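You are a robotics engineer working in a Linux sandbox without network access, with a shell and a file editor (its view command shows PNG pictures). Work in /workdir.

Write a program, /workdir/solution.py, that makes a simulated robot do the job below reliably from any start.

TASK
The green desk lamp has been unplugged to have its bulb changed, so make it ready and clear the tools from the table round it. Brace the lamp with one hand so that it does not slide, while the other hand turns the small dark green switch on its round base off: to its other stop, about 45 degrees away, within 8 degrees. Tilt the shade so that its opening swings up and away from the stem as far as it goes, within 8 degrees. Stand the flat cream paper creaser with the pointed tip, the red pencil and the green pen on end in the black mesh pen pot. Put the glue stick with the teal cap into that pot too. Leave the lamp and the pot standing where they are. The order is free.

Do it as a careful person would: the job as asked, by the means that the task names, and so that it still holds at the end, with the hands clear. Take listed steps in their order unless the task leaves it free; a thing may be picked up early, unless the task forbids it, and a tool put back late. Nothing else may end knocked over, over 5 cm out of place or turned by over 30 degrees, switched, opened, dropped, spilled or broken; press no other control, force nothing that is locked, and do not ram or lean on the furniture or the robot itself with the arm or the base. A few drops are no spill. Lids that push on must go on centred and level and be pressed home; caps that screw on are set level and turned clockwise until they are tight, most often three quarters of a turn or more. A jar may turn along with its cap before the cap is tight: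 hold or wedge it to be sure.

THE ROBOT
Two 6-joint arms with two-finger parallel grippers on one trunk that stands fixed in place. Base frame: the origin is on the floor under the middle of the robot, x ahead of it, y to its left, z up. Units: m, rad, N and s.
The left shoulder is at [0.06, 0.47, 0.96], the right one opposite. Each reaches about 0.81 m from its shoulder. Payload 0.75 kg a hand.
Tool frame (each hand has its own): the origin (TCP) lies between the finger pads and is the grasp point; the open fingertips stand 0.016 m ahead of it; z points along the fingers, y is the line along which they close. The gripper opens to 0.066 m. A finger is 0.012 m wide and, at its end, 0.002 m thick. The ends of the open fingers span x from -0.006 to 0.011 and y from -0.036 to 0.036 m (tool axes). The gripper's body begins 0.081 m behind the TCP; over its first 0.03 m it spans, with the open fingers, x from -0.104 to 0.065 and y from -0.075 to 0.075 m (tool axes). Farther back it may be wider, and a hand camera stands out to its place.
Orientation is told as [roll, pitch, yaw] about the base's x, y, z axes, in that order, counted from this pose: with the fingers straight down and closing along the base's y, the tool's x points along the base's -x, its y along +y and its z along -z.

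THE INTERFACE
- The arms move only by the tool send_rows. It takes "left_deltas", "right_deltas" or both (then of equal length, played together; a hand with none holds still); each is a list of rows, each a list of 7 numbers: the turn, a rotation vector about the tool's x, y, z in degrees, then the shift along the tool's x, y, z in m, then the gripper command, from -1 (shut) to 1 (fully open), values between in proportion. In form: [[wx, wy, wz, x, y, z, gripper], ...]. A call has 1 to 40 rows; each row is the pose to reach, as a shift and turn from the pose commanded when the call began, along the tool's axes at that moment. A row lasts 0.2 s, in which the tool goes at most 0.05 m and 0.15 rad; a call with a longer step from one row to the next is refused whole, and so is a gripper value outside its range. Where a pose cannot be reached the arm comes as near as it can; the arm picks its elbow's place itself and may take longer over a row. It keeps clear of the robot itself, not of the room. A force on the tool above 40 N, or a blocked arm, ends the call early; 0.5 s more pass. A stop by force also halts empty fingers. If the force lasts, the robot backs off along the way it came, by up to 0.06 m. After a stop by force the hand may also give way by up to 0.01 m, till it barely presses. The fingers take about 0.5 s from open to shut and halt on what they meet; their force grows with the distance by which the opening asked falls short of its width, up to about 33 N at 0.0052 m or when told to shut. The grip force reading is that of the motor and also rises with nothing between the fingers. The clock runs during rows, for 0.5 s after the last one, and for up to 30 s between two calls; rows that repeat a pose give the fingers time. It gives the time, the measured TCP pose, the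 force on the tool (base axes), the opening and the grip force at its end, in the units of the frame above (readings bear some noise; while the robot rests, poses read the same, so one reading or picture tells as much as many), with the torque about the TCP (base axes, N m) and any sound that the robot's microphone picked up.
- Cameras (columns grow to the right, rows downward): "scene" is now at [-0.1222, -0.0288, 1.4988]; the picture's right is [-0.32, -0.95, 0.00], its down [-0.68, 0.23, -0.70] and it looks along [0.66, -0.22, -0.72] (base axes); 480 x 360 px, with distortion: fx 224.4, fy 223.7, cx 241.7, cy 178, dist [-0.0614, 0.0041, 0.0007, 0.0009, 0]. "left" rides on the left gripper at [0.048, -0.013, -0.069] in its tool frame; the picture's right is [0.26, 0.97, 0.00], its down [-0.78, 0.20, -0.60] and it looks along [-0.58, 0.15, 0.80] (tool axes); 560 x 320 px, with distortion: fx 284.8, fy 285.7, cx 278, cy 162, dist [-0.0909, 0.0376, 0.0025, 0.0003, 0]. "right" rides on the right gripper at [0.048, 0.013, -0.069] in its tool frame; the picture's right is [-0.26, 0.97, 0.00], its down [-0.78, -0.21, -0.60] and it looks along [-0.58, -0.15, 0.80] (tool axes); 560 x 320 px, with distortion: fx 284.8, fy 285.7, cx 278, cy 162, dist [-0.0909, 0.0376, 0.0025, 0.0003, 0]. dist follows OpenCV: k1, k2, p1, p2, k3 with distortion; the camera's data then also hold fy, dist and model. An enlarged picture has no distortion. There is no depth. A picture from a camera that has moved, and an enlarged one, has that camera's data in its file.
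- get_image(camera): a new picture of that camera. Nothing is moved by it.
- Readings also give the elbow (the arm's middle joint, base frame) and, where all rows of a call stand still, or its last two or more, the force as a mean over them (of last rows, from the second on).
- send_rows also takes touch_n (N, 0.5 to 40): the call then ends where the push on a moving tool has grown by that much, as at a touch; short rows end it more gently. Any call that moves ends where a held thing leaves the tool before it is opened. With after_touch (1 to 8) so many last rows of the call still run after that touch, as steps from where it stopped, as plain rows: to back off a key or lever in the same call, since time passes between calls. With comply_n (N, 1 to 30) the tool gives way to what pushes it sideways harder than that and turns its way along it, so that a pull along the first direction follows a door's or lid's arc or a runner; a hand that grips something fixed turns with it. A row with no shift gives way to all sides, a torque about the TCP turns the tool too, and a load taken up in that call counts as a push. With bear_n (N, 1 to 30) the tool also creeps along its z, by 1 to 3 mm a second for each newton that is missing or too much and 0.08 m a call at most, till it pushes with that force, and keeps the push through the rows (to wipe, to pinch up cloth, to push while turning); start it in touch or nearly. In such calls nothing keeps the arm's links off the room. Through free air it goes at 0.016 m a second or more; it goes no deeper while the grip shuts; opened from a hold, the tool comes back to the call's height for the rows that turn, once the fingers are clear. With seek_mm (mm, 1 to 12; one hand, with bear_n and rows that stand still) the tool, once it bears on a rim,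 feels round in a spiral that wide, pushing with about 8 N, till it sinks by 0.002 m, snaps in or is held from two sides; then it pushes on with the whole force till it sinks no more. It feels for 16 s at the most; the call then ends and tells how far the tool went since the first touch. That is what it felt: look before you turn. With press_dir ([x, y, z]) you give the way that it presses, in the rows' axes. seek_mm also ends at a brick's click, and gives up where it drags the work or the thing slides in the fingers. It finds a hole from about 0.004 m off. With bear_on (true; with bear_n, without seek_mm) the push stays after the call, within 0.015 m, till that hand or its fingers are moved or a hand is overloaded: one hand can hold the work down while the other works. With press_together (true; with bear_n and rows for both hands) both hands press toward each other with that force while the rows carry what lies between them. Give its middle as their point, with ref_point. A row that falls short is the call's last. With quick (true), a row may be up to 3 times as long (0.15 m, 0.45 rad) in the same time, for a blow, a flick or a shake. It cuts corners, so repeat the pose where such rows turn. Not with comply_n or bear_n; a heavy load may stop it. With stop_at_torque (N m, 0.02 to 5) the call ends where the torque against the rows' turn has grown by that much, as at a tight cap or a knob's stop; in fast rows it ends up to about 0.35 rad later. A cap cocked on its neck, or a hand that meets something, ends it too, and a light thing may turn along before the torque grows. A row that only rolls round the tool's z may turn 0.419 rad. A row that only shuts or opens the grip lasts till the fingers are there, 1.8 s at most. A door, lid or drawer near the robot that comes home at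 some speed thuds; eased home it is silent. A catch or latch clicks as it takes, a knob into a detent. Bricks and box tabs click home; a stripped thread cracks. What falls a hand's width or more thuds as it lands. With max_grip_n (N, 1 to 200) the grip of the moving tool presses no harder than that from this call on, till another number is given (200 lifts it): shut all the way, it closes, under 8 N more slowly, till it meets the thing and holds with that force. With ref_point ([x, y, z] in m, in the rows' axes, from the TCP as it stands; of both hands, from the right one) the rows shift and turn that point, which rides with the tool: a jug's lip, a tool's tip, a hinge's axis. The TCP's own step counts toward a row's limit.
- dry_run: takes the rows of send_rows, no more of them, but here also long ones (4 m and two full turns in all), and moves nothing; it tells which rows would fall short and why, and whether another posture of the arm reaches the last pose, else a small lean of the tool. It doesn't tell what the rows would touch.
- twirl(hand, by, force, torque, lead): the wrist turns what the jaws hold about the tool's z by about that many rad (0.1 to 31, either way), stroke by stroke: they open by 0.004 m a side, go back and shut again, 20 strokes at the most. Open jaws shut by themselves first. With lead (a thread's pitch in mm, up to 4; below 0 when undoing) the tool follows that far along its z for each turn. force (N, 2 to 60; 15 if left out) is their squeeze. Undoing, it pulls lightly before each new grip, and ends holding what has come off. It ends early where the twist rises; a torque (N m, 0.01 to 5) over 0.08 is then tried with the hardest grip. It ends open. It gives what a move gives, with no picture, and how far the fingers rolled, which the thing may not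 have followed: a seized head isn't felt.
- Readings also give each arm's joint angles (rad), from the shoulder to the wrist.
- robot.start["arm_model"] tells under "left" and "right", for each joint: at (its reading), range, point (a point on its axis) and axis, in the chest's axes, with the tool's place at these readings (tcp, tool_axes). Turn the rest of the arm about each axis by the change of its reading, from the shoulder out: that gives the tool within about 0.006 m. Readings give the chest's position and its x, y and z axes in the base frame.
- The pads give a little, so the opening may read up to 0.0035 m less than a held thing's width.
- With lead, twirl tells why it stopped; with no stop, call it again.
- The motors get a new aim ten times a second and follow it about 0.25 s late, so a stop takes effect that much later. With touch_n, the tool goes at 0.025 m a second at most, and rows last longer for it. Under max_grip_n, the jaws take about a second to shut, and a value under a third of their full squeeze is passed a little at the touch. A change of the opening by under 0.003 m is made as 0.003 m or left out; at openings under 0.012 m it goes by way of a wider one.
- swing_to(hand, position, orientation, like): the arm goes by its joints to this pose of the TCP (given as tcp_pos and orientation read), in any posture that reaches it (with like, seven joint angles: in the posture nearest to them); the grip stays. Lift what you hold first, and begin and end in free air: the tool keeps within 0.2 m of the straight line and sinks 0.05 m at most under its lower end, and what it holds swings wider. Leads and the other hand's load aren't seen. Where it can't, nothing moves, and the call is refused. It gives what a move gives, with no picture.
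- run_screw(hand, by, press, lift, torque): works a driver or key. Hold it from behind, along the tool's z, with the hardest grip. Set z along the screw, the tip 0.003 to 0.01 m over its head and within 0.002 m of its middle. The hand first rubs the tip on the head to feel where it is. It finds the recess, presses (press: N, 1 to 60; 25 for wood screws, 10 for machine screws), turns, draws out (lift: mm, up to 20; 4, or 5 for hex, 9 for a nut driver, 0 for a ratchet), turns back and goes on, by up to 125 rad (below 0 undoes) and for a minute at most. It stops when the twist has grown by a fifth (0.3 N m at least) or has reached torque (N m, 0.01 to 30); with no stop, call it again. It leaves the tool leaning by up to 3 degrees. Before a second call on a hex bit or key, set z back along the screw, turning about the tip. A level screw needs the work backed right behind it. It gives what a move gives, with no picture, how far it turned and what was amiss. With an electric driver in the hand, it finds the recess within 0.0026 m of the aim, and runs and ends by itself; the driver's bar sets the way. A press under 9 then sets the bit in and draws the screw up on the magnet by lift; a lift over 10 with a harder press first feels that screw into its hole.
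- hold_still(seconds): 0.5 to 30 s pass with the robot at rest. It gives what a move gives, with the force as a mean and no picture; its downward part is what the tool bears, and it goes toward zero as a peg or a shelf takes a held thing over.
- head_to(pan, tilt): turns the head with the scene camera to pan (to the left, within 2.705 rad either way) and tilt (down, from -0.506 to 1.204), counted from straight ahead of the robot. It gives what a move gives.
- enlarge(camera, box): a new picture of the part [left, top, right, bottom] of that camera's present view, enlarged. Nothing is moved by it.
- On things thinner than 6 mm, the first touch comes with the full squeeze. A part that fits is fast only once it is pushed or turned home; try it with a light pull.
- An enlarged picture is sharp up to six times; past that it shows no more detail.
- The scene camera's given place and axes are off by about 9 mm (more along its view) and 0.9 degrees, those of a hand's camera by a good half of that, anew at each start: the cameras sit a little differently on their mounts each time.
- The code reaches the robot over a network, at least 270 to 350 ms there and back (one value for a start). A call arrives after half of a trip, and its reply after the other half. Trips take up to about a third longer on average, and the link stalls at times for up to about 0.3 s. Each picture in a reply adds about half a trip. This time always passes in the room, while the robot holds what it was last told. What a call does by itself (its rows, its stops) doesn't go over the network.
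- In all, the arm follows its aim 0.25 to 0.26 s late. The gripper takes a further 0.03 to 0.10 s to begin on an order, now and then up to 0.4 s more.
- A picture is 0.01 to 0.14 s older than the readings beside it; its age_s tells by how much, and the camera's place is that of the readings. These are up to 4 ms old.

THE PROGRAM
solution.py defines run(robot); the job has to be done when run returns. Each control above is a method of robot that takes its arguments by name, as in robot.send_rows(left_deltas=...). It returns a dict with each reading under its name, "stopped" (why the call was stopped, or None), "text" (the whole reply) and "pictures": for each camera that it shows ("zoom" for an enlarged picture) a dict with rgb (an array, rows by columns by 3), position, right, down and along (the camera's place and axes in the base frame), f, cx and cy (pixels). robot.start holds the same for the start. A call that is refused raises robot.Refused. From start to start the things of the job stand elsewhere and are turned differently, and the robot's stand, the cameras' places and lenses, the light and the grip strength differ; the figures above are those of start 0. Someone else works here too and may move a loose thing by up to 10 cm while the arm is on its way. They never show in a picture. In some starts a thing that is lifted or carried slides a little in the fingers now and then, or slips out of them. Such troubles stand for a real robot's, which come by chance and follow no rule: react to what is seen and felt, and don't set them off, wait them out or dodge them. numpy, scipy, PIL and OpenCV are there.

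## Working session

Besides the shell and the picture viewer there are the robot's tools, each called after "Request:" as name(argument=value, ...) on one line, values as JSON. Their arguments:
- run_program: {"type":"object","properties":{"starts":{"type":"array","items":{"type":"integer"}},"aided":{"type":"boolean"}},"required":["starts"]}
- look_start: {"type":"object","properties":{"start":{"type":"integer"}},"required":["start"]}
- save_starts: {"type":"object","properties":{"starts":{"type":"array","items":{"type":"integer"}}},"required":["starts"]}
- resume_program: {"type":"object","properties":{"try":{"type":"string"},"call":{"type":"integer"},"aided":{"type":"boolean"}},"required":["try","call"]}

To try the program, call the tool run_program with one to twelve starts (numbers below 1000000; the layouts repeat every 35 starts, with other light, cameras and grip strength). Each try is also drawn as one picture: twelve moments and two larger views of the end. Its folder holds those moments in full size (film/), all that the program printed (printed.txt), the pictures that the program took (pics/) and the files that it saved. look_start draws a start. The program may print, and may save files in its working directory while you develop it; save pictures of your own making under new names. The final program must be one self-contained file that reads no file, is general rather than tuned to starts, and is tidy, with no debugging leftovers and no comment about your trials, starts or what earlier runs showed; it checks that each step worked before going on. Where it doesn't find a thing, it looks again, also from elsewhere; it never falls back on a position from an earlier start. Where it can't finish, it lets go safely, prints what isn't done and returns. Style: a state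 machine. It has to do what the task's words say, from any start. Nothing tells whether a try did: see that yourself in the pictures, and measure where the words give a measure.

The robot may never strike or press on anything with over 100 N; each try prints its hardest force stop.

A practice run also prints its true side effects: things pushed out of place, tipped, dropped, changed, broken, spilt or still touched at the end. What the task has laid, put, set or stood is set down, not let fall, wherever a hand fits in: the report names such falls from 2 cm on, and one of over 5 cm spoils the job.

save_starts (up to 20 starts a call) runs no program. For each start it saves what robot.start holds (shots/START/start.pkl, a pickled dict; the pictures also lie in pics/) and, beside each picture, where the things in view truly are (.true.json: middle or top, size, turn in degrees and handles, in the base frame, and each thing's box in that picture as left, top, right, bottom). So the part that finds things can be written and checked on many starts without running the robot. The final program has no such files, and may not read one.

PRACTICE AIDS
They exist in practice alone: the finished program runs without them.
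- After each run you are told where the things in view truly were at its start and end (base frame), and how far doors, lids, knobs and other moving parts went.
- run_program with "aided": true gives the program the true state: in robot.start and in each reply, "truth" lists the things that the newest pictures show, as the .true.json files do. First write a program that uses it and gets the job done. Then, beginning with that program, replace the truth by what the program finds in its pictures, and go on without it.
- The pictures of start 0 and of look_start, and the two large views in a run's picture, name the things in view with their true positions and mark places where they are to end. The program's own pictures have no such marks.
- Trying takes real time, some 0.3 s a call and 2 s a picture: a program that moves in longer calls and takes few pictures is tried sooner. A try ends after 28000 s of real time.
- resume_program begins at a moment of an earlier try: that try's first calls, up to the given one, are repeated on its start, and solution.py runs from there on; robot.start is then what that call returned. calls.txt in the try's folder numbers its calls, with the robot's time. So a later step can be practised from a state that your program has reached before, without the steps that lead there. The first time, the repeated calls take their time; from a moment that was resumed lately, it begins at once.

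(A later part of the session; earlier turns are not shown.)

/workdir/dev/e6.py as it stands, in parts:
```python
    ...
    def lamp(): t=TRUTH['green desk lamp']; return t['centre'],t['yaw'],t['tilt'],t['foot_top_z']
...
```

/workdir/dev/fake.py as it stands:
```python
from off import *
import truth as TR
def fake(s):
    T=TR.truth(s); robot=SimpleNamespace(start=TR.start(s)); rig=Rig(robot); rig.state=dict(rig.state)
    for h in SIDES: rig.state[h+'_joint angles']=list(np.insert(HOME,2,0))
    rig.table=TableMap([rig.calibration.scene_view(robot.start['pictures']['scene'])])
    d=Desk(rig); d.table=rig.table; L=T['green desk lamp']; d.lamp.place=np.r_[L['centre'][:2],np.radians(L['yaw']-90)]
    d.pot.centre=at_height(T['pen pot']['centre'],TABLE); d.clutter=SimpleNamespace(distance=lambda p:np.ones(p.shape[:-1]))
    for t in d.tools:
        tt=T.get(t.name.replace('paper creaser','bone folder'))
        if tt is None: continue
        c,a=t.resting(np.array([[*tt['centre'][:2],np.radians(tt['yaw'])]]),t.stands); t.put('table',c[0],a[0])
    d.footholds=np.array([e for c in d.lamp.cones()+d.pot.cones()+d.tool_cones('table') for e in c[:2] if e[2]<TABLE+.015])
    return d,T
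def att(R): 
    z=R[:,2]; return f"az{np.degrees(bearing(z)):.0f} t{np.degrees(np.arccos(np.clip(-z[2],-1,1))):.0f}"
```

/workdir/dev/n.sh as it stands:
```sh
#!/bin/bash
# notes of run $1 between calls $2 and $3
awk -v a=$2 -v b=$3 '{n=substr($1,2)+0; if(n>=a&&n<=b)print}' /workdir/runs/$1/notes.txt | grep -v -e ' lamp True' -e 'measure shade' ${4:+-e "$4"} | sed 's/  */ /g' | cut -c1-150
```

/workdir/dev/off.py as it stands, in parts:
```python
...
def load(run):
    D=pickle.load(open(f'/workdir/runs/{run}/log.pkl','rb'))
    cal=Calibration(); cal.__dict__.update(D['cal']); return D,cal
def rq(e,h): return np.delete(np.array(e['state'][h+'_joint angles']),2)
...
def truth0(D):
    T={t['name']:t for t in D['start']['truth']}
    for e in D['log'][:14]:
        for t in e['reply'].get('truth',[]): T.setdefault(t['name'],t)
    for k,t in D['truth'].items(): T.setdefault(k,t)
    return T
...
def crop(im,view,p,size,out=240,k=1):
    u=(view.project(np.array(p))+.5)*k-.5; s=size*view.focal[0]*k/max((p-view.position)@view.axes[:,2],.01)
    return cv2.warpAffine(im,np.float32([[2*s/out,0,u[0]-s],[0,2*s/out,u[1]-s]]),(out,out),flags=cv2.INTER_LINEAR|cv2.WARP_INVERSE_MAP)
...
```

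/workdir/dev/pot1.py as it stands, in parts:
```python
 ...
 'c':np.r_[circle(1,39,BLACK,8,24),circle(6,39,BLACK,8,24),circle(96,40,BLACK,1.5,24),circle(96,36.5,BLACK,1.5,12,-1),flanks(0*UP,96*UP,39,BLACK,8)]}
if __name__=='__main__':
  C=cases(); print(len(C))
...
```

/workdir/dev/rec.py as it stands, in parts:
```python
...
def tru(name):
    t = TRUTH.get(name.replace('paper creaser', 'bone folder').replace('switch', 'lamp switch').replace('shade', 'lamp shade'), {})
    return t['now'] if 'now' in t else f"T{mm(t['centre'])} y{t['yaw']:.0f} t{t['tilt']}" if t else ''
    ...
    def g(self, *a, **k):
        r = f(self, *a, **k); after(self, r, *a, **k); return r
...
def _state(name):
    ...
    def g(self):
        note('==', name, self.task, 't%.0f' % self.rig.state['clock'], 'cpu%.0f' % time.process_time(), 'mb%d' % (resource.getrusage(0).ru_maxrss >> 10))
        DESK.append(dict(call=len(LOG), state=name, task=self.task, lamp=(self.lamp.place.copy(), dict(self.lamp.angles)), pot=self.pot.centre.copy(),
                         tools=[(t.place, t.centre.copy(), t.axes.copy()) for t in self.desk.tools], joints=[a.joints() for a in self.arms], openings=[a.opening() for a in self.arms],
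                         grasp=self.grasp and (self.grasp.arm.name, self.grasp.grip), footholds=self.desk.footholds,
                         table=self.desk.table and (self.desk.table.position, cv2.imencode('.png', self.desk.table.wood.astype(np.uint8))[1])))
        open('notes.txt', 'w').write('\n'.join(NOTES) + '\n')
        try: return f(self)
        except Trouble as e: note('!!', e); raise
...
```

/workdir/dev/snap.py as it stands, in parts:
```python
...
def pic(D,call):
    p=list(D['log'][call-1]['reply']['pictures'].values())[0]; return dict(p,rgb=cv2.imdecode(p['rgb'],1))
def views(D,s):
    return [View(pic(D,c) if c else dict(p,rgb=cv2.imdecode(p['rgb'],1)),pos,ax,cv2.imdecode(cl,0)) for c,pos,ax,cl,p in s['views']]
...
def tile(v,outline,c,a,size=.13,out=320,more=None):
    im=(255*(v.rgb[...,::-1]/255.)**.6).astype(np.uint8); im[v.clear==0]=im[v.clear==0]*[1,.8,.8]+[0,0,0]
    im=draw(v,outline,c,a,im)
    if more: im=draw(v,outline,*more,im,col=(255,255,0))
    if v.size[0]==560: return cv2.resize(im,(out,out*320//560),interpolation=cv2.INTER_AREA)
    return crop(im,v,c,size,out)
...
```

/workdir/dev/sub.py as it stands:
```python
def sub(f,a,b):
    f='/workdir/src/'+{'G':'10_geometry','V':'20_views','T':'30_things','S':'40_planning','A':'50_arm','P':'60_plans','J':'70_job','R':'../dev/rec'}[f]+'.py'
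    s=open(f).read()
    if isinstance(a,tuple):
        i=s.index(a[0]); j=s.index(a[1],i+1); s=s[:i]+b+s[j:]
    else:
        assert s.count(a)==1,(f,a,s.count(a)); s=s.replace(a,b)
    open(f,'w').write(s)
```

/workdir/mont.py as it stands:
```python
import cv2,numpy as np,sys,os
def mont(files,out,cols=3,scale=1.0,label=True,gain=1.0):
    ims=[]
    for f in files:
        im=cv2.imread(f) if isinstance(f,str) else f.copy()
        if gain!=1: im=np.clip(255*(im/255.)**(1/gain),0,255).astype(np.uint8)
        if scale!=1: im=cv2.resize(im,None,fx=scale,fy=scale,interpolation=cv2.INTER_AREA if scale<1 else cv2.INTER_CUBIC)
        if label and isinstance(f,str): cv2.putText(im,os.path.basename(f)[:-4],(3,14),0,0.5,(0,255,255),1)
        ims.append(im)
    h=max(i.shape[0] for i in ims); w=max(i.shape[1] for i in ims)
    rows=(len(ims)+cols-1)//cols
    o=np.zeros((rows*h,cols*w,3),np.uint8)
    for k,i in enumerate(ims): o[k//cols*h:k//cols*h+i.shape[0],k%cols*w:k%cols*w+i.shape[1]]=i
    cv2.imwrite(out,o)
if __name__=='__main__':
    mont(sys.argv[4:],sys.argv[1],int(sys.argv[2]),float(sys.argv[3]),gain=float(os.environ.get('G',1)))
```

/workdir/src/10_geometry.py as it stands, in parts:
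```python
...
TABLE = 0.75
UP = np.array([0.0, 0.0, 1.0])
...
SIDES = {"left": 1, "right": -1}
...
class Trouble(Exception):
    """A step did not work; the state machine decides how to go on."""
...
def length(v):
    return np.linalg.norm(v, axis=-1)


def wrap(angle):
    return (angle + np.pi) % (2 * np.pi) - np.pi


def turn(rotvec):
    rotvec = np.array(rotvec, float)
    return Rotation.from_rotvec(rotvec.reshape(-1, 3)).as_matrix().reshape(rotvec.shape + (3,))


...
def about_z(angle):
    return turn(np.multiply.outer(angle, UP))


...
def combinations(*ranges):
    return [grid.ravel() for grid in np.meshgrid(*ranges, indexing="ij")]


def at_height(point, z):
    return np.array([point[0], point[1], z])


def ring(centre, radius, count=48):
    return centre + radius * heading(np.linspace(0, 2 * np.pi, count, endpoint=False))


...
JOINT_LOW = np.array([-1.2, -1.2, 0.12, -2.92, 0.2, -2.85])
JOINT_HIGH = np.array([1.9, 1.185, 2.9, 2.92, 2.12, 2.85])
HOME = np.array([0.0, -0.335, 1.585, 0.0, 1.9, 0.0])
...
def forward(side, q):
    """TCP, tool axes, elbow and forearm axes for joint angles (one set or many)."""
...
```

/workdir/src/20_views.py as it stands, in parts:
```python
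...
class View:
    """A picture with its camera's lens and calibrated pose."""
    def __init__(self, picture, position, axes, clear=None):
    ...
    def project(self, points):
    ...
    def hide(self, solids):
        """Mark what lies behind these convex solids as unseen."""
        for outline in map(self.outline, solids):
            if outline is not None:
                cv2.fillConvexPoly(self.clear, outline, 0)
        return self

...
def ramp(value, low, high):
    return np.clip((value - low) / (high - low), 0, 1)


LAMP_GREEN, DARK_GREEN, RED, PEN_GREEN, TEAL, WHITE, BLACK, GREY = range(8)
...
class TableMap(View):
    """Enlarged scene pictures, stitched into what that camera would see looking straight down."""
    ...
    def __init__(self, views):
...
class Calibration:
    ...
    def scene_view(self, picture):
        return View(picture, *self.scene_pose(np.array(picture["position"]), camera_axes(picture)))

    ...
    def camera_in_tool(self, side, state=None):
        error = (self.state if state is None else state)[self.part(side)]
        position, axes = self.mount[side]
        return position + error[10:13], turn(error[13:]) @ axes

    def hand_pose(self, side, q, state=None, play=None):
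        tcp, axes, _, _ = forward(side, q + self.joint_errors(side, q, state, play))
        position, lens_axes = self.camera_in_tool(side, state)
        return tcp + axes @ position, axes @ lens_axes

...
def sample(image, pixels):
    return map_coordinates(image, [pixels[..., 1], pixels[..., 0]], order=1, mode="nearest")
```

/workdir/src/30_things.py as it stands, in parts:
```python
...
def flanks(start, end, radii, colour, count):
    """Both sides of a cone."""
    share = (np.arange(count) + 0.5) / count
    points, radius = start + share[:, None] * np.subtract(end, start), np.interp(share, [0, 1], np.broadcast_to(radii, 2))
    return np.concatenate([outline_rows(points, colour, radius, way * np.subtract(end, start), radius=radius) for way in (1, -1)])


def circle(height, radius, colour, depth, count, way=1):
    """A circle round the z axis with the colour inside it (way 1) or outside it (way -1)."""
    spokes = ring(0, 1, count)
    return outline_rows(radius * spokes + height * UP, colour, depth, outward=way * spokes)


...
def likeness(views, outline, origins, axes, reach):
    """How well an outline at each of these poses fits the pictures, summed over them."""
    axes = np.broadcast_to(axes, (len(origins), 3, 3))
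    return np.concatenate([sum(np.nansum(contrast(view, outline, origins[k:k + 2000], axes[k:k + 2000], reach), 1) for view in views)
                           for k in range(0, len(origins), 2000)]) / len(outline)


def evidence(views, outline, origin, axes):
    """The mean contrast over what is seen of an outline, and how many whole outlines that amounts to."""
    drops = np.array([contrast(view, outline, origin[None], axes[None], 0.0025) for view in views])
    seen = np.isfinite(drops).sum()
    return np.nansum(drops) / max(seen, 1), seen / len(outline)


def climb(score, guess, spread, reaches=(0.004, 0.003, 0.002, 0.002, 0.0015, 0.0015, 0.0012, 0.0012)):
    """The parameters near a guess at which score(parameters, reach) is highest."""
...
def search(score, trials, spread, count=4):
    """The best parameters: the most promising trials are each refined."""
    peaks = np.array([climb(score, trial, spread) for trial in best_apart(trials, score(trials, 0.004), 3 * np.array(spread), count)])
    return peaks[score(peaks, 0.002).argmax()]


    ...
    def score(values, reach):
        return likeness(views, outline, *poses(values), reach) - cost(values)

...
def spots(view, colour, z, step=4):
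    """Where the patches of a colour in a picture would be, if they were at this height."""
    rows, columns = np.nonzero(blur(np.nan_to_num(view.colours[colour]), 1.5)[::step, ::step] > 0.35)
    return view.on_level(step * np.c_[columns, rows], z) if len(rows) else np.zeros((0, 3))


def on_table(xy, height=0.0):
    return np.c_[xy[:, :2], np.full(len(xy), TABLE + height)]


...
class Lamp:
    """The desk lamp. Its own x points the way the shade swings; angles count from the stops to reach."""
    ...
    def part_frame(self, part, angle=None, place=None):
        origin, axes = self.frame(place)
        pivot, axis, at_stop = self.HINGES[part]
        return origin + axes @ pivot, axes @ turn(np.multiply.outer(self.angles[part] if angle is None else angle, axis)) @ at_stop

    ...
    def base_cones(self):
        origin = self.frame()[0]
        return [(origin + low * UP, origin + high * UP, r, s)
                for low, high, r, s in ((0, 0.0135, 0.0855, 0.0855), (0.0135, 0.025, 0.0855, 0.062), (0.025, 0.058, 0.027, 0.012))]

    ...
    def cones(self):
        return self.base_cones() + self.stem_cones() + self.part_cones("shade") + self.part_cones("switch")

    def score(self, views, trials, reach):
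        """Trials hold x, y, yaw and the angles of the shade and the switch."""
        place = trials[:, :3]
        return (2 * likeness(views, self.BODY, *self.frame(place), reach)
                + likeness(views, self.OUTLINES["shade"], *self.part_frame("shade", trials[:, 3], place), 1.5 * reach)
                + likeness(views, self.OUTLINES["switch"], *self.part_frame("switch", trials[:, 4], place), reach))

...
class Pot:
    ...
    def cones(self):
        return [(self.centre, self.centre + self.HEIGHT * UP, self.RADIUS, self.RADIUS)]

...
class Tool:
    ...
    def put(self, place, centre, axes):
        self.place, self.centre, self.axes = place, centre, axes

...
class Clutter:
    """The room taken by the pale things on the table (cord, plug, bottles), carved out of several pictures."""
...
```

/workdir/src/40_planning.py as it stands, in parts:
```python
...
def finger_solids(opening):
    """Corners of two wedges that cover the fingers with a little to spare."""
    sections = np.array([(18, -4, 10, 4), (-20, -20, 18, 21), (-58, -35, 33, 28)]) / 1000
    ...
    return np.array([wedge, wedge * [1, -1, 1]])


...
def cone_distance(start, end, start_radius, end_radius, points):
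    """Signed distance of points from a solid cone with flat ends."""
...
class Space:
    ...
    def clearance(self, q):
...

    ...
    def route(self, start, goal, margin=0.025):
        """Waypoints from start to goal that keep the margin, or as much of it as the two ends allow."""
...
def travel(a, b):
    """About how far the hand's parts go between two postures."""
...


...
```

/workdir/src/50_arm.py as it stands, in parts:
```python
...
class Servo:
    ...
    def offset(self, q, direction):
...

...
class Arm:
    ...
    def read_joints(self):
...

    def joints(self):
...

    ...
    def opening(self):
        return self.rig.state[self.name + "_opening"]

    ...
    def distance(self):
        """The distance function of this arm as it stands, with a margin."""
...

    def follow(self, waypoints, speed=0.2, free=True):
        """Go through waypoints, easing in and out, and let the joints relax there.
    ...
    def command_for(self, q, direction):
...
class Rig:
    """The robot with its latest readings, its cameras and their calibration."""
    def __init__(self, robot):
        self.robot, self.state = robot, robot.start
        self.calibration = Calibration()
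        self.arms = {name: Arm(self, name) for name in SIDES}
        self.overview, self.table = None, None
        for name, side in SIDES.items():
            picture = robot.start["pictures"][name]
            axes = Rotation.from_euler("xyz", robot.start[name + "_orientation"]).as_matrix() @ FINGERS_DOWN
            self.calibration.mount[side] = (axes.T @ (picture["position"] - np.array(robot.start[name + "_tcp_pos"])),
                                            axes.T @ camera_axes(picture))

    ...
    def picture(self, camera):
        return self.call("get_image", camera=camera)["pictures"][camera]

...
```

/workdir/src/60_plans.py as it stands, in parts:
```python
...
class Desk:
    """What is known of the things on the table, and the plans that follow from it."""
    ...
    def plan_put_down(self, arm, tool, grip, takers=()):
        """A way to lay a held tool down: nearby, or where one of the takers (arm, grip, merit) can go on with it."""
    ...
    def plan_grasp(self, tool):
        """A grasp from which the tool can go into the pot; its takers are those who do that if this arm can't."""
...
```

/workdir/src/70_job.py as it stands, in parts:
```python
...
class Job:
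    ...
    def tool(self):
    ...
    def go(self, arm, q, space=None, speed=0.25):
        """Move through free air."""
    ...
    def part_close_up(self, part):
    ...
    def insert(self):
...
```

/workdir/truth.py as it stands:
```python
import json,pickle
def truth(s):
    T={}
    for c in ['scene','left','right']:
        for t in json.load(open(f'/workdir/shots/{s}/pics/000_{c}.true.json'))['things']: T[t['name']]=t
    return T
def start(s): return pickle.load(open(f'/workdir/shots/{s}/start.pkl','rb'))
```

View /workdir/v/a.png

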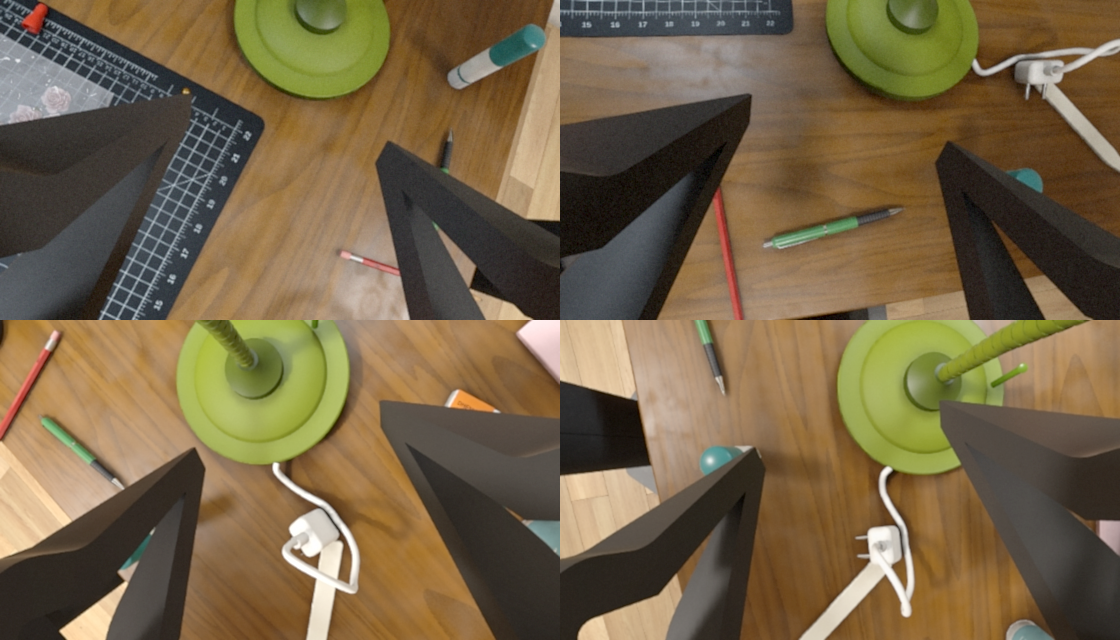

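```bash
cd /workdir/dev; cat > /tmp/ed4.py <<'EOF'
import sys; sys.path.insert(0,'/workdir/dev')
from sub import sub
sub('T',("    def __init__(self):\n        self.place, self.found = np.zeros(3), False","    def part_frame"),
'''    def __init__(self):
        self.place, self.found = np.zeros(5), False
        self.angles = {"shade": np.radians(36), "switch": np.radians(45)}

    def frame(self, place=None):
        """A place holds x, y, yaw and a tilt about x and y: the stiff cord may prop up one side of the base."""
        place = self.place if place is None else place
        tilt = place[..., 3:5] @ np.eye(3)[:2]
        return place[..., :3] * [1, 1, 0] + np.multiply.outer(TABLE + 0.0855 * length(tilt), UP), turn(tilt) @ about_z(place[..., 2])

''')
sub('T',("    def base_cones(self):","    def stem_cones"),
'''    def base_cones(self):
        origin, axes = self.frame()
        return [(origin + low * axes[:, 2], origin + high * axes[:, 2], r, s)
                for low, high, r, s in ((0, 0.0135, 0.0855, 0.0855), (0.0135, 0.025, 0.0855, 0.062), (0.025, 0.058, 0.027, 0.012))]

''')
sub('T',("    def score(self, views, trials, reach):","    def offset(self"),
'''    def score(self, views, trials, reach):
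        """Trials hold a place and the angle of the shade."""
        place = trials[:, :5]
        return (likeness(views, self.BASE, *self.frame(place), reach) + likeness(views, self.STALK, *self.frame(place), reach)
                + likeness(views, self.OUTLINES["shade"], *self.part_frame("shade", trials[:, 5], place), 1.5 * reach)
                + likeness(views, self.OUTLINES["switch"], *self.part_frame("switch", None, place), reach) - 2 * length(place[:, 3:]))

    def find(self, views):
        """Look for its base wherever the first view shows its colour. Tells whether it was found."""
        centres = spots(views[0], LAMP_GREEN, TABLE + 0.02, 6)
        if len(centres) == 0:
            return False
        centre = search(lambda xy, reach: likeness(views[:1], self.BASE, on_table(xy), np.eye(3), 2 * reach), centres[:, :2], [0.004] * 2, 1)
        if evidence(views[:1], self.BASE, at_height(centre, TABLE), np.eye(3))[0] < 0.3:
            return False
        tilts = np.r_[np.zeros((1, 2)), ring(0, 0.022, 6)[:, :2], ring(0, 0.05, 12)[:, :2]]
        yaw, tilt = combinations(np.arange(-np.pi, np.pi, 0.05), np.arange(len(tilts)))
        trials = np.c_[np.tile(centre, (len(yaw), 1)), yaw, tilts[tilt], np.full(len(yaw), self.angles["shade"])]
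        best = search(partial(self.score, views), trials, [0.003, 0.003, 0.07, 0.015, 0.015, 0.04], 8)
        self.place, self.found = best[:5], True
        return True

    def track(self, views):
        """Refine where the lamp stands. Tells whether it is still about there."""
        start, spread = np.r_[self.place, self.angles["shade"]], np.array([0.003, 0.003, 0.03, 0.005, 0.005, 0.05])
        self.place = climb(lambda trials, reach: self.score(views, trials, reach) - 0.01 * length((trials - start) / spread) ** 2, start, spread)[:5]
        clarity, seen = evidence(views, self.BASE, *self.frame())
        return clarity > 0.3 or seen < 0.2

''')
sub('T',("    BODY = np.concatenate([circle(1","    OUTLINES ="),
'''    BASE = np.r_[circle(1, 85.5, LAMP_GREEN, 20, 40), circle(13.5, 85.5, LAMP_GREEN, 20, 40)]
    STALK = np.concatenate([flanks(a, b, 6, LAMP_GREEN, 4) for a, b in zip(STEM, STEM[1:])])
''')
sub('T',"parts = [(self.BODY, *self.frame())]","parts = [(np.r_[self.BASE, self.STALK], *self.frame())]")
EOF
python3 /tmp/ed4.py; sed -i 's/^    d=Desk(rig); d.table=rig.table; L=T\[.green desk lamp.\]; d.lamp.place=np.r_\[L\[.centre.\]\[:2\],np.radians(L\[.yaw.\]-90)\]/    d=Desk(rig); d.table=rig.table; L=T["green desk lamp"]; d.lamp.place=np.r_[L["centre"][:2],np.radians(L["yaw"]-90),0,0]/' fake.py; grep -n 'lamp.place' fake.py
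cat > l1.py <<'EOF'
from snap import *
def calib_views(r):
    D,cal=load(r)
    s=[s for s in D['snap'] if s['kind']=='pot'][1]; n=s['call']
    cal.state=D['log'][n-1]['cal'][0]; table=views(D,s)[0]; H=[]
    for k,e in enumerate(D['log'][:n]):
        if e['control']=='get_image' and e['kw']['camera'] in SIDES and D['log'][k+1]['control']!='get_image':
            h=e['kw']['camera']; sd=SIDES[h]; p=pic(D,k+1)
            clear=View(p,*cal.camera_in_tool(sd)).hide(finger_solids(e['state'][h+'_opening'])).clear
            H.append(View(p,*cal.hand_pose(sd,rq(e,h),None,D['log'][k+1]['cal'][1][sd]),clear))
    return D,cal,table,H,cal.scene_view(D['overview']),cal.scene_view(pic(D,n+1)),truth0(D)
def err(L,T):
    o,a=L.frame(); t=T['green desk lamp']; sp,sa=L.part_frame('shade',np.radians(35+T['lamp shade']['now'] if isinstance(T['lamp shade']['now'],float) else 36))
    return f"d{((o+.189*a[:,2]-t['centre'])*1000).round()} y{wrap(L.place[2]+np.pi/2-np.radians(t['yaw']))*57.3:5.1f} t{length(L.place[3:])*57.3:.1f}/{t['tilt']}"
if __name__=='__main__':
  for r in sorted(glob.glob('/workdir/runs/01[245]_start*/log.pkl'))[int(sys.argv[1])::2]:
    r=r.split('/')[-2]; D,cal,table,H,over,shade,T=calib_views(r); msg=r
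    for V in ([table,over],[table,*H,over],[table,*H,shade]):
        L=Lamp(); t0=time.time(); L.find(V); msg+=' | '+err(L,T)
    print(msg,'%.0fs'%(time.time()-t0),flush=True)
EOF
(python3 l1.py 0 > /tmp/a.txt 2>&1 &); python3 l1.py 1 > /tmp/b.txt 2>&1; sleep 8; cat /tmp/a.txt /tmp/b.txt | sort
```

```text
7:    d=Desk(rig); d.table=rig.table; L=T["green desk lamp"]; d.lamp.place=np.r_[L["centre"][:2],np.radians(L["yaw"]-90),0,0]
012_start0 | d[-4. -2.  0.] y  0.3 t0.2/0 | d[-6. -2.  0.] y  0.8 t0.1/0 | d[-7. -3.  1.] y  0.1 t0.5/0 17s
012_start1 | d[-6.  2.  1.] y  1.9 t0.7/0 | d[-7.  2.  1.] y  2.8 t0.7/0 | d[-7.  2.  1.] y  2.8 t0.8/0 19s
012_start2 | d[-1.  2.  1.] y  0.5 t0.5/0 | d[-4.  2.  1.] y  0.7 t0.9/0 | d[-4.  1.  1.] y  0.6 t0.8/0 19s
012_start3 | d[-3.  2.  1.] y  1.2 t0.8/0 | d[-2.  2.  1.] y  0.7 t0.5/0 | d[-3.  2.  1.] y  0.6 t0.6/0 15s
012_start4 | d[-1. -2. -1.] y  1.2 t0.9/1 | d[-0. -2. -0.] y  1.3 t1.3/1 | d[-2. -3. -1.] y  0.9 t0.9/1 14s
012_start5 | d[-0. -3.  0.] y -1.2 t0.2/0 | d[ 2. -3.  0.] y -0.8 t0.3/0 | d[ 2. -4.  0.] y -0.9 t0.2/0 14s
012_start6 | d[ 0. -2.  1.] y  0.6 t0.6/0 | d[-2. -2.  1.] y  1.3 t0.9/0 | d[-2. -3.  1.] y  1.0 t0.8/0 18s
012_start7 | d[ 1. -1.  1.] y  0.8 t0.5/0 | d[-1. -1.  1.] y  0.7 t0.6/0 | d[-2. -2.  1.] y  0.6 t0.6/0 19s
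014_start10 | d[-4. -1.  0.] y  0.1 t0.3/0 | d[-5. -0.  1.] y  0.5 t0.4/0 | d[-6. -1.  1.] y  0.2 t0.6/0 19s
014_start12 | d[-4. -0.  1.] y  0.3 t0.8/0 | d[-2. -0.  1.] y  0.8 t0.5/0 | d[-3. -1.  1.] y  0.7 t0.6/0 19s
014_start14 | d[-5. -1.  1.] y -0.1 t0.5/0 | d[-4. -1.  0.] y  0.7 t0.3/0 | d[-5. -1.  1.] y  0.5 t0.5/0 19s
014_start16 | d[ 4. -3.  1.] y -0.4 t0.9/0 | d[ 5. -2.  1.] y -1.5 t0.6/0 | d[ 4. -4.  1.] y -0.6 t0.7/0 17s
014_start17 | d[-2.  5.  1.] y  1.1 t0.7/0 | d[-1.  5.  1.] y  0.7 t0.6/0 | d[-1.  4.  1.] y  1.4 t0.4/0 20s
014_start18 | d[-0.  6.  1.] y  0.1 t0.8/0 | d[0. 6. 1.] y  0.1 t0.7/0 | d[-1.  5.  1.] y  0.0 t0.9/0 24s
014_start20 | d[-4. -1.  1.] y  0.3 t0.6/0 | d[-5. -1.  1.] y  0.8 t0.6/0 | d[-5. -1.  1.] y  0.6 t0.4/0 19s
015_start13 | d[4. 3. 1.] y -0.1 t0.5/0 | d[2. 3. 1.] y  0.6 t0.6/0 | d[2. 3. 1.] y  0.6 t0.5/0 20s
015_start19 | d[ 4. -5.  0.] y  1.8 t0.1/0 | d[-0. -4.  1.] y -0.8 t0.7/0 | d[ 0. -5.  1.] y -0.4 t0.6/0 19s
015_start21 | d[-4.  2. -1.] y  1.1 t0.7/1 | d[-3.  2.  0.] y  0.8 t1.6/1 | d[-3.  2.  0.] y  1.5 t1.5/1 17s
015_start24 | d[-4. -2. -0.] y  4.0 t2.8/3 | d[-4. -3.  0.] y  0.1 t3.0/3 | d[-5. -3. -0.] y  0.3 t2.8/3 19s
015_start34 | d[ 4. -7.  1.] y  3.6 t0.7/0 | d[ 3. -7.  1.] y -0.5 t0.7/0 | d[ 1. -8.  1.] y -1.2 t0.8/0 15s
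015_start8 | d[-3. -3.  1.] y  1.4 t0.9/0 | d[-3. -2.  1.] y  1.3 t0.6/0 | d[-3. -3.  1.] y  1.4 t0.8/0 15s
015_start9 | d[-3.  1.  1.] y  3.7 t0.9/0 | d[-3.  0.  1.] y  0.9 t0.5/0 | d[-4. -1.  1.] y  0.4 t0.5/0 22s
```

```bash
cd /workdir; n=$(grep -m1 STOPPED runs/015_start21/notes.txt | cut -d' ' -f1 | tr -d '#'); dev/n.sh 015_start21 $((n-13)) $((n+3)) 'table p'; python3 - <<EOF
import sys; sys.path.insert(0,'dev')
from off import *
D,cal=load('015_start21')
for e in D['log'][$n-2:$n+1]:
    print(e['control'],len(list(e['kw'].values())[0]) if e['control']=='send_rows' else '',e['state']['right_tcp_pos'],e['state']['right_orientation'],[ (t['centre'],t['tilt']) for t in e['reply'].get('truth',[]) if t['name']=='bone folder'])
print(np.array(D['log'][$n-1]['kw']['right_deltas'])[::3].round(2))
EOF
n=$(grep -m1 STOPPED runs/015_start34/notes.txt | cut -d' ' -f1 | tr -d '#'); dev/n.sh 015_start34 $((n-16)) $((n+3)) 'table p';  n=$(grep -m1 missed runs/015_start19/notes.txt | cut -d' ' -f1 | tr -d '#'); dev/n.sh 015_start19 $((n-9)) $((n+6)) 'table pe.c'
```

```text
#184 pot True [537,246,750] [0.236 1. ] T[540,243,799] y160 t0
#186 table glue stick c0.50 s2.00 [528,228,798] [0. 0. 1.] T[533,225,802] y-87 t0
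#186 inpot glue stick c0.53 s2.00 [528,228,802] [ 0.01 -0.05 1. ] T[533,225,802] y-87 t0
#186 inpot pen c0.46 s2.00 [541,240,813] [-0.21 0.52 -0.83] T[547,241,813] y113 t58
#186 == choose pen t520 cpu99 mb676
#186 == reach paper creaser t520 cpu99 mb676
#186 grasp r az-149 t0 1.54 relay [-38,0,14]
#187 r open 0.04 0.04
#188 r [517,-247,820] miss [-1,-2,-1] F2 n2
#189 look -1 True [0,-2,0]
#190 near paper creaser c0.87 s2.89 [483,-225,752] [ 0.86 -0.51 0. ] [-2,1,0] T[487,-226,752] y-31 t0
#190 == take paper creaser t540 cpu103 mb676
#191 r [516,-245,777] miss [0,-1,1] F7 n9
#192 r [516,-244,768] miss [0,0,4] F13 n9
#193 r open 0.00 0.02
#194 r [516,-242,824] miss [0,1,-3] F6 n9
#195 look -1 True [-1,0,0]
#196 grip paper creaser c0.84 s1.63 [482,-223,811] [ 0.87 -0.5 -0.01] [0,0,0,0,0,0,0,0] T[486,-224,810] y-30 t0
#196 == put_down paper creaser t552 cpu104 mb676
#197 STOPPED stopped in row 17 (right hand): the held thing left the tool; the commanded pose is now the measured one
#197 !! the right arm was stopped: stopped in row 17 (right hand): the held thing left the tool; the commanded pose is now the measured one
#197 == recover paper creaser t560 cpu105 mb676
#198 == review paper creaser t562 cpu105 mb676
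#199 r [300,-472,1160] miss [0,-2,2] F3 n2
enlarge  [0.5183, -0.2414, 0.8233] [-0.021, 0.0, 2.591] [([0.486, -0.224, 0.81], 0)]
send_rows 40 [0.3272, -0.1352, 0.9243] [0.244, -0.293, 1.88] [([0.134, -0.199, 0.002], 0)]
hold_still  [0.3271, -0.1353, 0.9241] [0.244, -0.293, 1.88] [([0.134, -0.199, 0.002], 0)]
[[ -0.79  -0.6   -0.    -0.     0.     0.01  -1.  ]
 [ -1.62   0.3   -1.42  -0.01   0.01   0.    -1.  ]
 [ -5.15   0.63  -4.11  -0.03   0.03   0.01  -1.  ]
 [ -9.55   0.81  -7.2   -0.05   0.06   0.02  -1.  ]
 [ -5.82  -6.82  13.6   -0.12   0.03  -0.03  -1.  ]
 [ -6.53 -17.95  33.48  -0.19   0.01  -0.09  -1.  ]
 [-13.34 -30.27  50.1   -0.28   0.    -0.16  -1.  ]
 [-16.82 -26.74  58.98  -0.29  -0.02  -0.14  -1.  ]
 [-13.26 -17.73  63.45  -0.27  -0.05  -0.09  -1.  ]
 [ -9.16 -10.43  66.5   -0.25  -0.07  -0.05  -1.  ]
 [ -5.33  -5.12  68.32  -0.24  -0.09  -0.02  -1.  ]
 [ -2.56  -1.89  69.22  -0.23  -0.1    0.    -1.  ]
 [ -1.52  -0.79  69.49  -0.22  -0.11   0.01  -1.  ]
 [ -1.23  -1.05  69.63  -0.22  -0.11   0.01  -1.  ]]
#151 offset [1,3,-1]
#152 r [599,-43,973] miss [-1,0,-3] F9 n9
#153 r [600,-44,976] miss [1,-1,0] F6 n2
#154 r open 0.00 0.01
#154 == push shade t472 cpu87 mb670
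#155 l open 0.00 0.00
#156 l [526,16,1012] miss [-1,0,2] F11 n2
#157 look 1 True [2,1,-4]
#158 offset [0,1,0]
#159 l [541,-32,1024] miss [1,1,-1] F2 n9
#160 l [539,-34,1023] miss [-1,-1,-2] F4 n2
#161 l [539,-34,1024] miss [0,-1,-1] F4 n2
#162 l [540,-33,1024] miss [1,0,-1] F3 n2
#163 l [533,-32,1036] miss [3,1,-3] F21 n2
#164 l [532,-31,1036] miss [8,4,-9] F23 n2
#165 l [527,-30,1038] miss [10,7,-14] F10 n2
#166 l [524,-33,1039] miss [13,8,-20] F14 n2
#167 STOPPED stopped in row 5 (left hand): the force on the tool passed its limit at 40 N (the readings are from after the stop); the commanded pose i
#167 !! the left arm was stopped: stopped in row 5 (left hand): the force on the tool passed its limit at 40 N (the readings are from after the stop);
#167 == recover shade t505 cpu89 mb670
#168 == review shade t507 cpu89 mb670
#169 l [535,-32,1045] miss [-1,2,16] F14 n9
#170 l [521,20,1047] miss [-1,1,17] F11 n9
#161 pot True [509,334,750] [0.327 1. ] T[495,339,799] y-167 t0
#162 table pen c0.84 s1.00 [321,15,755] [0.44 0.9 0. ] T[313,18,755] y64 t0
#162 table paper creaser c0.91 s1.00 [524,-285,752] [0.24 0.97 0. ] T[518,-280,752] y77 t0
#162 == choose shade t468 cpu81 mb676
#162 == reach pen t468 cpu81 mb676
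#162 grasp l az150 t0 5.42 [50,0,11]
#163 l open 0.03 0.03
#164 l [344,59,821] miss [0,-1,0] F9 n2
#165 look 1 True [2,5,0]
#166 near pen c0.67 s1.44 [321,15,755] [0.44 0.9 0. ] [-1,0,0] T[313,18,755] y64 t0
#166 == take pen t483 cpu84 mb676
#167 l [342,58,777] miss [0,-1,1] F4 n9
#168 l [342,58,777] miss [0,-1,1] F13 n2
#169 l [342,59,766] miss [0,0,2] F15 n9
#170 l open 0.00 0.00
#170 !! the fingers missed the pen
#170 == recover pen t494 cpu85 mb676
#171 == review pen t496 cpu85 mb676
#172 l [344,56,823] miss [0,-1,1] F5 n9
#173 l [300,470,1159] miss [0,0,1] F4 n2
#175 pot True [508,334,750] [0.321 1. ] T[495,339,799] y-167 t0
#176 table pen c0.87 s1.00 [340,-48,755] [0.47 0.88 0. ] T[332,-45,754] y62 t54
#176 table paper creaser c0.91 s1.00 [524,-285,752] [0.24 0.97 0. ] T[518,-280,752] y77 t0
#176 == choose pen t506 cpu87 mb676
#176 == reach pen t506 cpu87 mb676
#176 grasp l az-118 t15 5.17 [48,0,24]
```

```bash
cd /workdir; cat > dev/tr.py <<'EOF'
from off import *
D,cal=load(sys.argv[1])
for k in range(int(sys.argv[2]),int(sys.argv[3])+1):
    e=D['log'][k-1]; T={t['name']:t for t in e['reply'].get('truth',[])}; h=sys.argv[4]
    print(k,e['control'][:6],np.array(e['state'][h+'_tcp_pos']),'F',np.array(e['state'][h+'_ft_force']),' '.join(f"{T[n].get('now','')} {T[n]['centre']} y{T[n].get('yaw')} t{T[n].get('tilt')}" for n in sys.argv[5:] if n in T))
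EOF
cd dev; python3 tr.py 015_start34 155 171 left 'lamp shade' 'green desk lamp'; grep -h '  push ' ../runs/015_start34/notes.txt; ./n.sh 015_start34 171 215 'table p' | grep -e == -e push -e meas; grep 'measure' ../runs/015_start34/notes.txt | sed -n 5,12p; ls ../runs/015_start34/film ../runs/015_start34/pics | head -20
```

```text
155 send_r [0.29  0.478 1.161] F [ 3.7 -0.3  4.9] -32.6 [0.513, -0.048, 1.093] yNone tNone  [0.58, -0.031, 0.939] y-92.0 t0
156 send_r [0.518 0.018 1.013] F [-8.7  6.1  0.5] -32.5 [0.514, -0.048, 1.093] yNone tNone  [0.58, -0.031, 0.939] y-92.0 t0
157 get_im [0.518 0.018 1.013] F [-8.7  6.1  0.5] -32.5 [0.514, -0.048, 1.093] yNone tNone  [0.58, -0.031, 0.939] y-92.0 t0
158 enlarg [0.518 0.018 1.013] F [-8.7  6.1  0.5] -32.5 [0.514, -0.048, 1.093] yNone tNone  [0.58, -0.031, 0.939] y-92.0 t0
159 send_r [ 0.531 -0.032  1.028] F [-0.5  1.  -1.6] -32.4 [0.514, -0.048, 1.093] yNone tNone  [0.58, -0.031, 0.939] y-92.0 t0
160 send_r [ 0.53  -0.034  1.028] F [-2.4  2.  -2.5] -32.4 [0.514, -0.048, 1.093] yNone tNone  [0.58, -0.031, 0.939] y-92.0 t0
161 send_r [ 0.53  -0.034  1.029] F [-1.8  1.8 -3.6] -32.4 [0.514, -0.048, 1.093] yNone tNone  [0.58, -0.031, 0.939] y-92.0 t0
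162 send_r [ 0.53  -0.033  1.029] F [-2.4  1.  -2.3] -32.3 [0.514, -0.048, 1.092] yNone tNone  [0.58, -0.031, 0.939] y-92.0 t0
163 send_r [ 0.523 -0.032  1.041] F [ 16.7 -11.   -4.9] -32.3 [0.514, -0.048, 1.092] yNone tNone  [0.58, -0.031, 0.939] y-92.0 t0
164 send_r [ 0.521 -0.031  1.042] F [ 18.9 -12.1  -6.7] -32.8 [0.514, -0.048, 1.093] yNone tNone  [0.58, -0.031, 0.939] y-92.0 t0
165 send_r [ 0.517 -0.03   1.044] F [ 5.7 -0.4 -8.3] -35.0 [0.512, -0.048, 1.096] yNone tNone  [0.58, -0.031, 0.939] y-92.0 t0
166 send_r [ 0.514 -0.033  1.045] F [10.9 -2.1 -9.3] -35.0 [0.513, -0.055, 1.096] yNone tNone  [0.579, -0.032, 0.94] y-87.0 t0
167 send_r [ 0.512 -0.034  1.044] F [-3.7  3.4  0. ] -35.0 [0.512, -0.055, 1.096] yNone tNone  [0.579, -0.032, 0.94] y-87.0 t0
168 hold_s [ 0.513 -0.033  1.044] F [ 0.  -0.8 -1.3] -35.0 [0.513, -0.055, 1.096] yNone tNone  [0.579, -0.032, 0.94] y-87.0 t0
169 send_r [ 0.525 -0.032  1.05 ] F [-12.3   6.8   1. ] -35.0 [0.513, -0.055, 1.096] yNone tNone  [0.579, -0.032, 0.939] y-87.0 t0
170 send_r [0.511 0.02  1.054] F [ 8.2 -6.7 -1.8] -34.9 [0.514, -0.055, 1.096] yNone tNone  [0.58, -0.033, 0.939] y-87.0 t0
171 send_r [0.286 0.482 1.164] F [3.  0.1 0.5] -34.8 [0.514, -0.055, 1.095] yNone tNone  [0.58, -0.033, 0.939] y-87.0 t0
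#88   push l az-45 t30 0.84 [0. 0.] brace r az60 t70 2.22 [585,-39,834]
#118   push r az90 t105 -0.43 [0.03 0.  ] brace l az-60 t90 4.17 [597,-38,958]
#147   push l az-75 t105 0.98 [-0.015  0.   ] brace r az60 t90 4.54 [600,-45,976]
#179 == choose shade t540 cpu91 mb670
#179 == reach pen t540 cpu91 mb670
#183 == take pen t556 cpu96 mb670
#192 == put_down pen t574 cpu98 mb670
#198 == review pen t592 cpu100 mb670
#203 == choose pen t602 cpu102 mb670
#203 == reach pen t602 cpu102 mb670
#207 == take pen t618 cpu106 mb670
#214 == aim pen t633 cpu108 mb670
#112   measure switch True 3.24 -0.00
#118   measure shade True 40.56 4.70
#140   measure shade True 4.33 -32.70
#147   measure shade True 4.42 -32.70
#167 STOPPED stopped in row 5 (left hand): the force on the tool passed its limit at 40 N (the readings are from after the stop); the commanded pose is now the measured one
#167 !! the left arm was stopped: stopped in row 5 (left hand): the force on the tool passed its limit at 40 N (the readings are from after the stop); the commanded pose is now the measured one
#179   measure shade True 1.26 -34.80
#203   measure shade True 1.92 -34.80
../runs/015_start34/film:
00_0s.png
01_19s.png
02_65s.png
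03_113s.png
04_155s.png
05_202s.png
06_291s.png
07_374s.png
08_468s.png
09_588s.png
10_811s.png
11_916s.png

../runs/015_start34/pics:
000_left.json
000_left.png
000_right.json
000_right.png
000_scene.json
```

```bash
cd /workdir/dev; cat > /tmp/ed5.py <<'EOF'
import sys; sys.path.insert(0,'/workdir/dev')
from sub import sub
sub('A',"self.command, self.anchored = self.read_joints(), False","self.command, self.anchored = self.command_for(self.joints(), np.zeros(6)), False")
sub('A',"self.command = HOME if self.anchored else self.read_joints()","self.command = HOME if self.anchored else self.command_for(self.joints(), np.zeros(6))")
sub('S',("    def route(self","def travel(a, b)"),
'''    def route(self, start, goal, risk=None, margin=0.025):
        """Waypoints from start to goal that keep the margin, or as much of it as the two ends allow."""
        ends = np.array([start, goal])
        at_ends = self.clearance(ends)

        def passable(a, b):
            q = np.linspace(a, b, 2 + int(travel(a, b) / 0.012))
            needed = np.min([gap - 0.003 + 0.1 * travel(q, end) for gap, end in zip(at_ends, ends)], 0)
            return np.all(self.clearance(q) > np.minimum(margin, needed))

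        path = ends if passable(start, goal) else explore(start, goal, passable)
        return improve(path, passable, risk) if risk and travel(start, goal) > 0.08 else path


def explore(start, goal, passable):
    """A passable path, found by growing a tree from each end till the two meet."""
    rng = np.random.default_rng(0)
    trees = [[(start,)], [(goal,)]]
    for attempt in range(1500):
        own, other = trees[attempt % 2], trees[1 - attempt % 2]
        aim = start + rng.uniform() * (goal - start) + rng.normal(size=6) * [0.3, 0.4, 0.4, 0.5, 0.5, 0.5]
        aim = np.clip(aim, JOINT_LOW, JOINT_HIGH)
        branch = min(own, key=lambda path: travel(path[-1], aim))
        aim = branch[-1] + (aim - branch[-1]) * min(1, rng.uniform(0.05, 0.3) / travel(branch[-1], aim))
        if not passable(branch[-1], aim):
            continue
        own.append(branch + (aim,))
        link = min(other, key=lambda path: travel(path[-1], aim))
        if passable(aim, link[-1]):
            path = list(own[-1] + link[::-1])[::1 - 2 * (attempt % 2)]
            short = [0]
            while short[-1] < len(path) - 1:
                short.append(next(k for k in range(len(path) - 1, short[-1], -1)
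                                  if k == short[-1] + 1 or passable(path[short[-1]], path[k])))
            return np.array([path[k] for k in short])
    raise Trouble("there is no clear way for the arm")


def improve(path, passable, risk):
    """Bend a passable path so that it gets shorter and keeps to postures of little risk."""
    def cost(a, b, c):
        return travel([a, b], [b, c]) @ (1 + risk(np.linspace([a, b], [b, c], 7)).mean(0))

    rng = np.random.default_rng(0)
    path = np.insert(path, np.arange(1, len(path)), (path[1:] + path[:-1]) / 2, 0)
    for k in rng.integers(1, len(path) - 1, 250 * (len(path) - 2)):
        before, old, after = path[k - 1:k + 2]
        new = old + rng.uniform(0, 0.4) * ((before + after) / 2 - old) + rng.uniform(0, 0.15) * rng.normal(size=6)
        new = np.clip(new, JOINT_LOW, JOINT_HIGH)
        if cost(before, new, after) < cost(before, old, after) - 0.002 and passable(before, new) and passable(new, after):
            path[k] = new
    return path


''')
sub('P',("        # The floor looks like the table","        return centres[room > 0.015]"),
'''        room = np.min([room, self.inward(points)] + [distance(points) for distance in others], (0, 2)) - tool.width / 2
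''')
sub('P',"    def free_poses(self",'''    def inward(self, points):
        """How far points are behind the table's front edge, which is only known to be before where things have lain."""
        ahead = points[..., None, :] - self.footholds
        return (ahead[..., 0] - 0.2 * np.abs(ahead[..., 1])).max(-1) + 0.015

    def drop_risk(self, arm, grip, q):
        """How bad it would be to lose a held tool in these postures: it is safest low over the table, well behind its edge."""
        tcp, axes, _, _ = forward(arm.side, q)
        centre = tcp + axes @ grip[0]
        return 8 * ramp(self.inward(centre), 0.13, 0.0) ** 2 + 2 * ramp(centre[..., 2] - TABLE, 0.08, 0.3)

    def free_poses(self''')
sub('J',("    def go(self","    def withdraw"),
'''    def go(self, arm, q):
        """Move through free air."""
        arm.follow(self.desk.space(arm).route(arm.joints(), q), 0.25)

    def carry(self, q):
        arm, grip = self.grasp.arm, self.grasp.grip
        space = self.desk.space(arm, None, self.tool, grip)
        arm.follow(space.route(arm.joints(), q, partial(self.desk.drop_risk, arm, grip)), 0.18)

''')
sub('J','"shade": np.radians(4)}','"shade": np.radians(5.5)}')
sub('J',("        if not (self.desk.clutter and self.lamp.track(views)):","            views_of_lamp"),
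'''        if not (self.desk.clutter and self.lamp.track(views + [self.part_close_up("shade")])):
''')
sub('T',"[0.003, 0.003, 0.07, 0.015, 0.015, 0.04], 8)","[0.003, 0.003, 0.07, 0.015, 0.015, 0.04], 6)")
sub('V',"""            pixels = view.project(points - shifts[:, None])
            edge = np.tanh(2 * (sample(red, pixels + width * outward) - sample(red, pixels - width * outward))).mean(1)
""","""            edge = np.concatenate([np.tanh(2 * (sample(red, pixels + width * outward) - sample(red, pixels - width * outward))).mean(1)
                                   for pixels in (view.project(points - some[:, None]) for some in np.array_split(shifts, 20))])
""")
sub('R',"float(np.degrees(s.place[2]) + 90),","float(np.degrees(s.place[2]) + 90), np.degrees(s.place[3:]).round(1),")
EOF
python3 /tmp/ed5.py
cat > rp.py <<'EOF'
from snap import *
def desk_at(r,call,state=None):
    D,cal=load(r); s=[s for s in D['desk'] if s['call']==call and (state is None or s['state']==state)][-1]
    rig=Rig(SimpleNamespace(start=D['start'])); cal.state,cal.play=D['log'][call-1]['cal']; rig.calibration=cal; rig.state=D['log'][call-1]['state']; rig.overview=D['overview']
    d=Desk(rig); d.lamp.place=np.r_[s['lamp'][0],0,0][:5]; d.lamp.angles=s['lamp'][1]; d.pot.centre=s['pot']; d.footholds=s['footholds']
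    for t,v in zip(d.tools,s['tools']): t.put(*v)
    rig.table=d.table=TableMap([cal.scene_view(D['overview'])]); d.table.wood=cv2.imdecode(s['table'][1],0)>0
    C=Clutter.__new__(Clutter); C.low=np.r_[TableMap.LOW,TABLE+.005]; C.taken=np.zeros((140,230,34),bool); C.taken[tuple(D['clutter'].T)]=True; C.distances=distance_transform_edt(~C.taken)*.005; d.clutter=C
    return D,d,s
EOF
cat > /tmp/r1.py <<'EOF'
import sys; sys.path.insert(0,'/workdir/dev')
from rp import *
D,d,s=desk_at('015_start21',196,'put_down'); arm=d.rig.arms['right']; tool=d.tools[2]; grip=s['grasp'][1]
print(d.footholds[:,:2].round(2).tolist())
D0,d0,s0=desk_at('015_start21',186,'reach'); g=d0.plan_grasp(d0.tools[2])
plan=d.plan_put_down(arm,tool,grip,[(d.rig.arms[a.name],b,c) for a,b,c in g.takers])[0]; print(plan.centre,plan.tool_axes[:,0],plan.merit)
sp=d.space(arm,None,tool,grip)
for risk in (None,partial(d.drop_risk,arm,grip)):
    t=time.time(); P=sp.route(arm.joints(),plan.q[-1],risk); tcp,ax,_,_=forward(-1,P); c=tcp+ax@grip[0]; print(np.c_[c,d.inward(c)],travel(P[1:],P[:-1]).sum(),time.time()-t)
EOF
python3 /tmp/r1.py
```

```text
[[0.53, -0.06], [0.53, -0.06], [0.53, -0.06], [0.54, 0.24], [0.35, -0.23], [0.35, 0.08], [0.34, -0.06], [0.41, -0.18], [0.56, -0.27], [0.36, 0.17], [0.44, 0.32]]
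[0.39  0.    0.752] [-0.174 -0.985  0.   ] 6.04171458274389
[[ 0.482 -0.223  0.811  0.144]
 [ 0.404 -0.258  0.785  0.061]
 [ 0.246 -0.056  1.011 -0.078]
 [ 0.39   0.     0.812  0.055]] 0.8637712825776769 0.25894832611083984
[[ 0.482 -0.223  0.811  0.144]
 [ 0.474 -0.235  0.831  0.137]
 [ 0.476 -0.228  0.856  0.139]
 [ 0.467 -0.194  0.879  0.122]
 [ 0.458 -0.119  0.873  0.123]
 [ 0.4   -0.05   0.896  0.075]
 [ 0.39   0.     0.812  0.055]] 0.4880531002944706 1.932640790939331
```

```bash
cd /workdir/dev; cat > /tmp/c1.py <<'EOF'
import sys; sys.path.insert(0,'/workdir/dev')
from l1 import *
ims=[]
for r in sorted(glob.glob('/workdir/runs/01[245]_start*/log.pkl')):
    r=r.split('/')[-2]; D,cal=load(r); T=truth0(D)
    pts=np.r_[TableMap.LOW,TABLE+.005]+D['clutter']*.005
    s=[s for s in D['snap'] if s['kind']=='pot'][1]; V=views(D,s)[0]; msg=r
    for n in ('paper creaser','glue stick','pen','pencil'):
        f=[x for x in D['snap'] if x['kind']=='table' and x['name']==n][1]['found']; t=TOOLS[n]; t.put('table',f['centre'],f['axes'])
        dist=cone_distance(*t.cones()[0],pts).min(); msg+=' %s %.0f'%(n[:6],dist*1000)
        if dist<.006 and n=='paper creaser': im=crop(V.rgb[...,::-1].copy(),V,t.centre,.13,260); cv2.putText(im,r[9:],(3,14),0,.5,(0,255,255),1); ims.append(im)
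    print(msg)
mont(ims,'/workdir/v/a.png',4)
EOF
rm -f ../v/a.png; python3 /tmp/c1.py
```

```text
012_start0 paper  123 glue s 88 pen 3 pencil 93
012_start1 paper  3 glue s 114 pen 6 pencil 3
012_start2 paper  141 glue s 123 pen 4 pencil 7
012_start3 paper  150 glue s 195 pen 37 pencil 43
012_start4 paper  2 glue s 26 pen 137 pencil 28
012_start5 paper  4 glue s 128 pen 193 pencil 75
012_start6 paper  5 glue s 115 pen 6 pencil 50
012_start7 paper  192 glue s 192 pen 164 pencil 3
014_start10 paper  95 glue s 152 pen 68 pencil 2
014_start12 paper  152 glue s 65 pen 4 pencil 53
014_start14 paper  78 glue s 274 pen 146 pencil 58
014_start16 paper  56 glue s 6 pen 82 pencil 130
014_start17 paper  2 glue s 34 pen 97 pencil 13
014_start18 paper  125 glue s 116 pen 5 pencil 67
014_start20 paper  138 glue s 3 pen 40 pencil 4
015_start13 paper  171 glue s 255 pen 198 pencil 41
015_start19 paper  132 glue s 301 pen 114 pencil 3
015_start21 paper  23 glue s 86 pen 52 pencil 6
015_start24 paper  3 glue s 118 pen 61 pencil 3
015_start34 paper  222 glue s 245 pen 92 pencil 5
015_start8 paper  94 glue s 87 pen 5 pencil 4
015_start9 paper  157 glue s 139 pen 6 pencil 16
```

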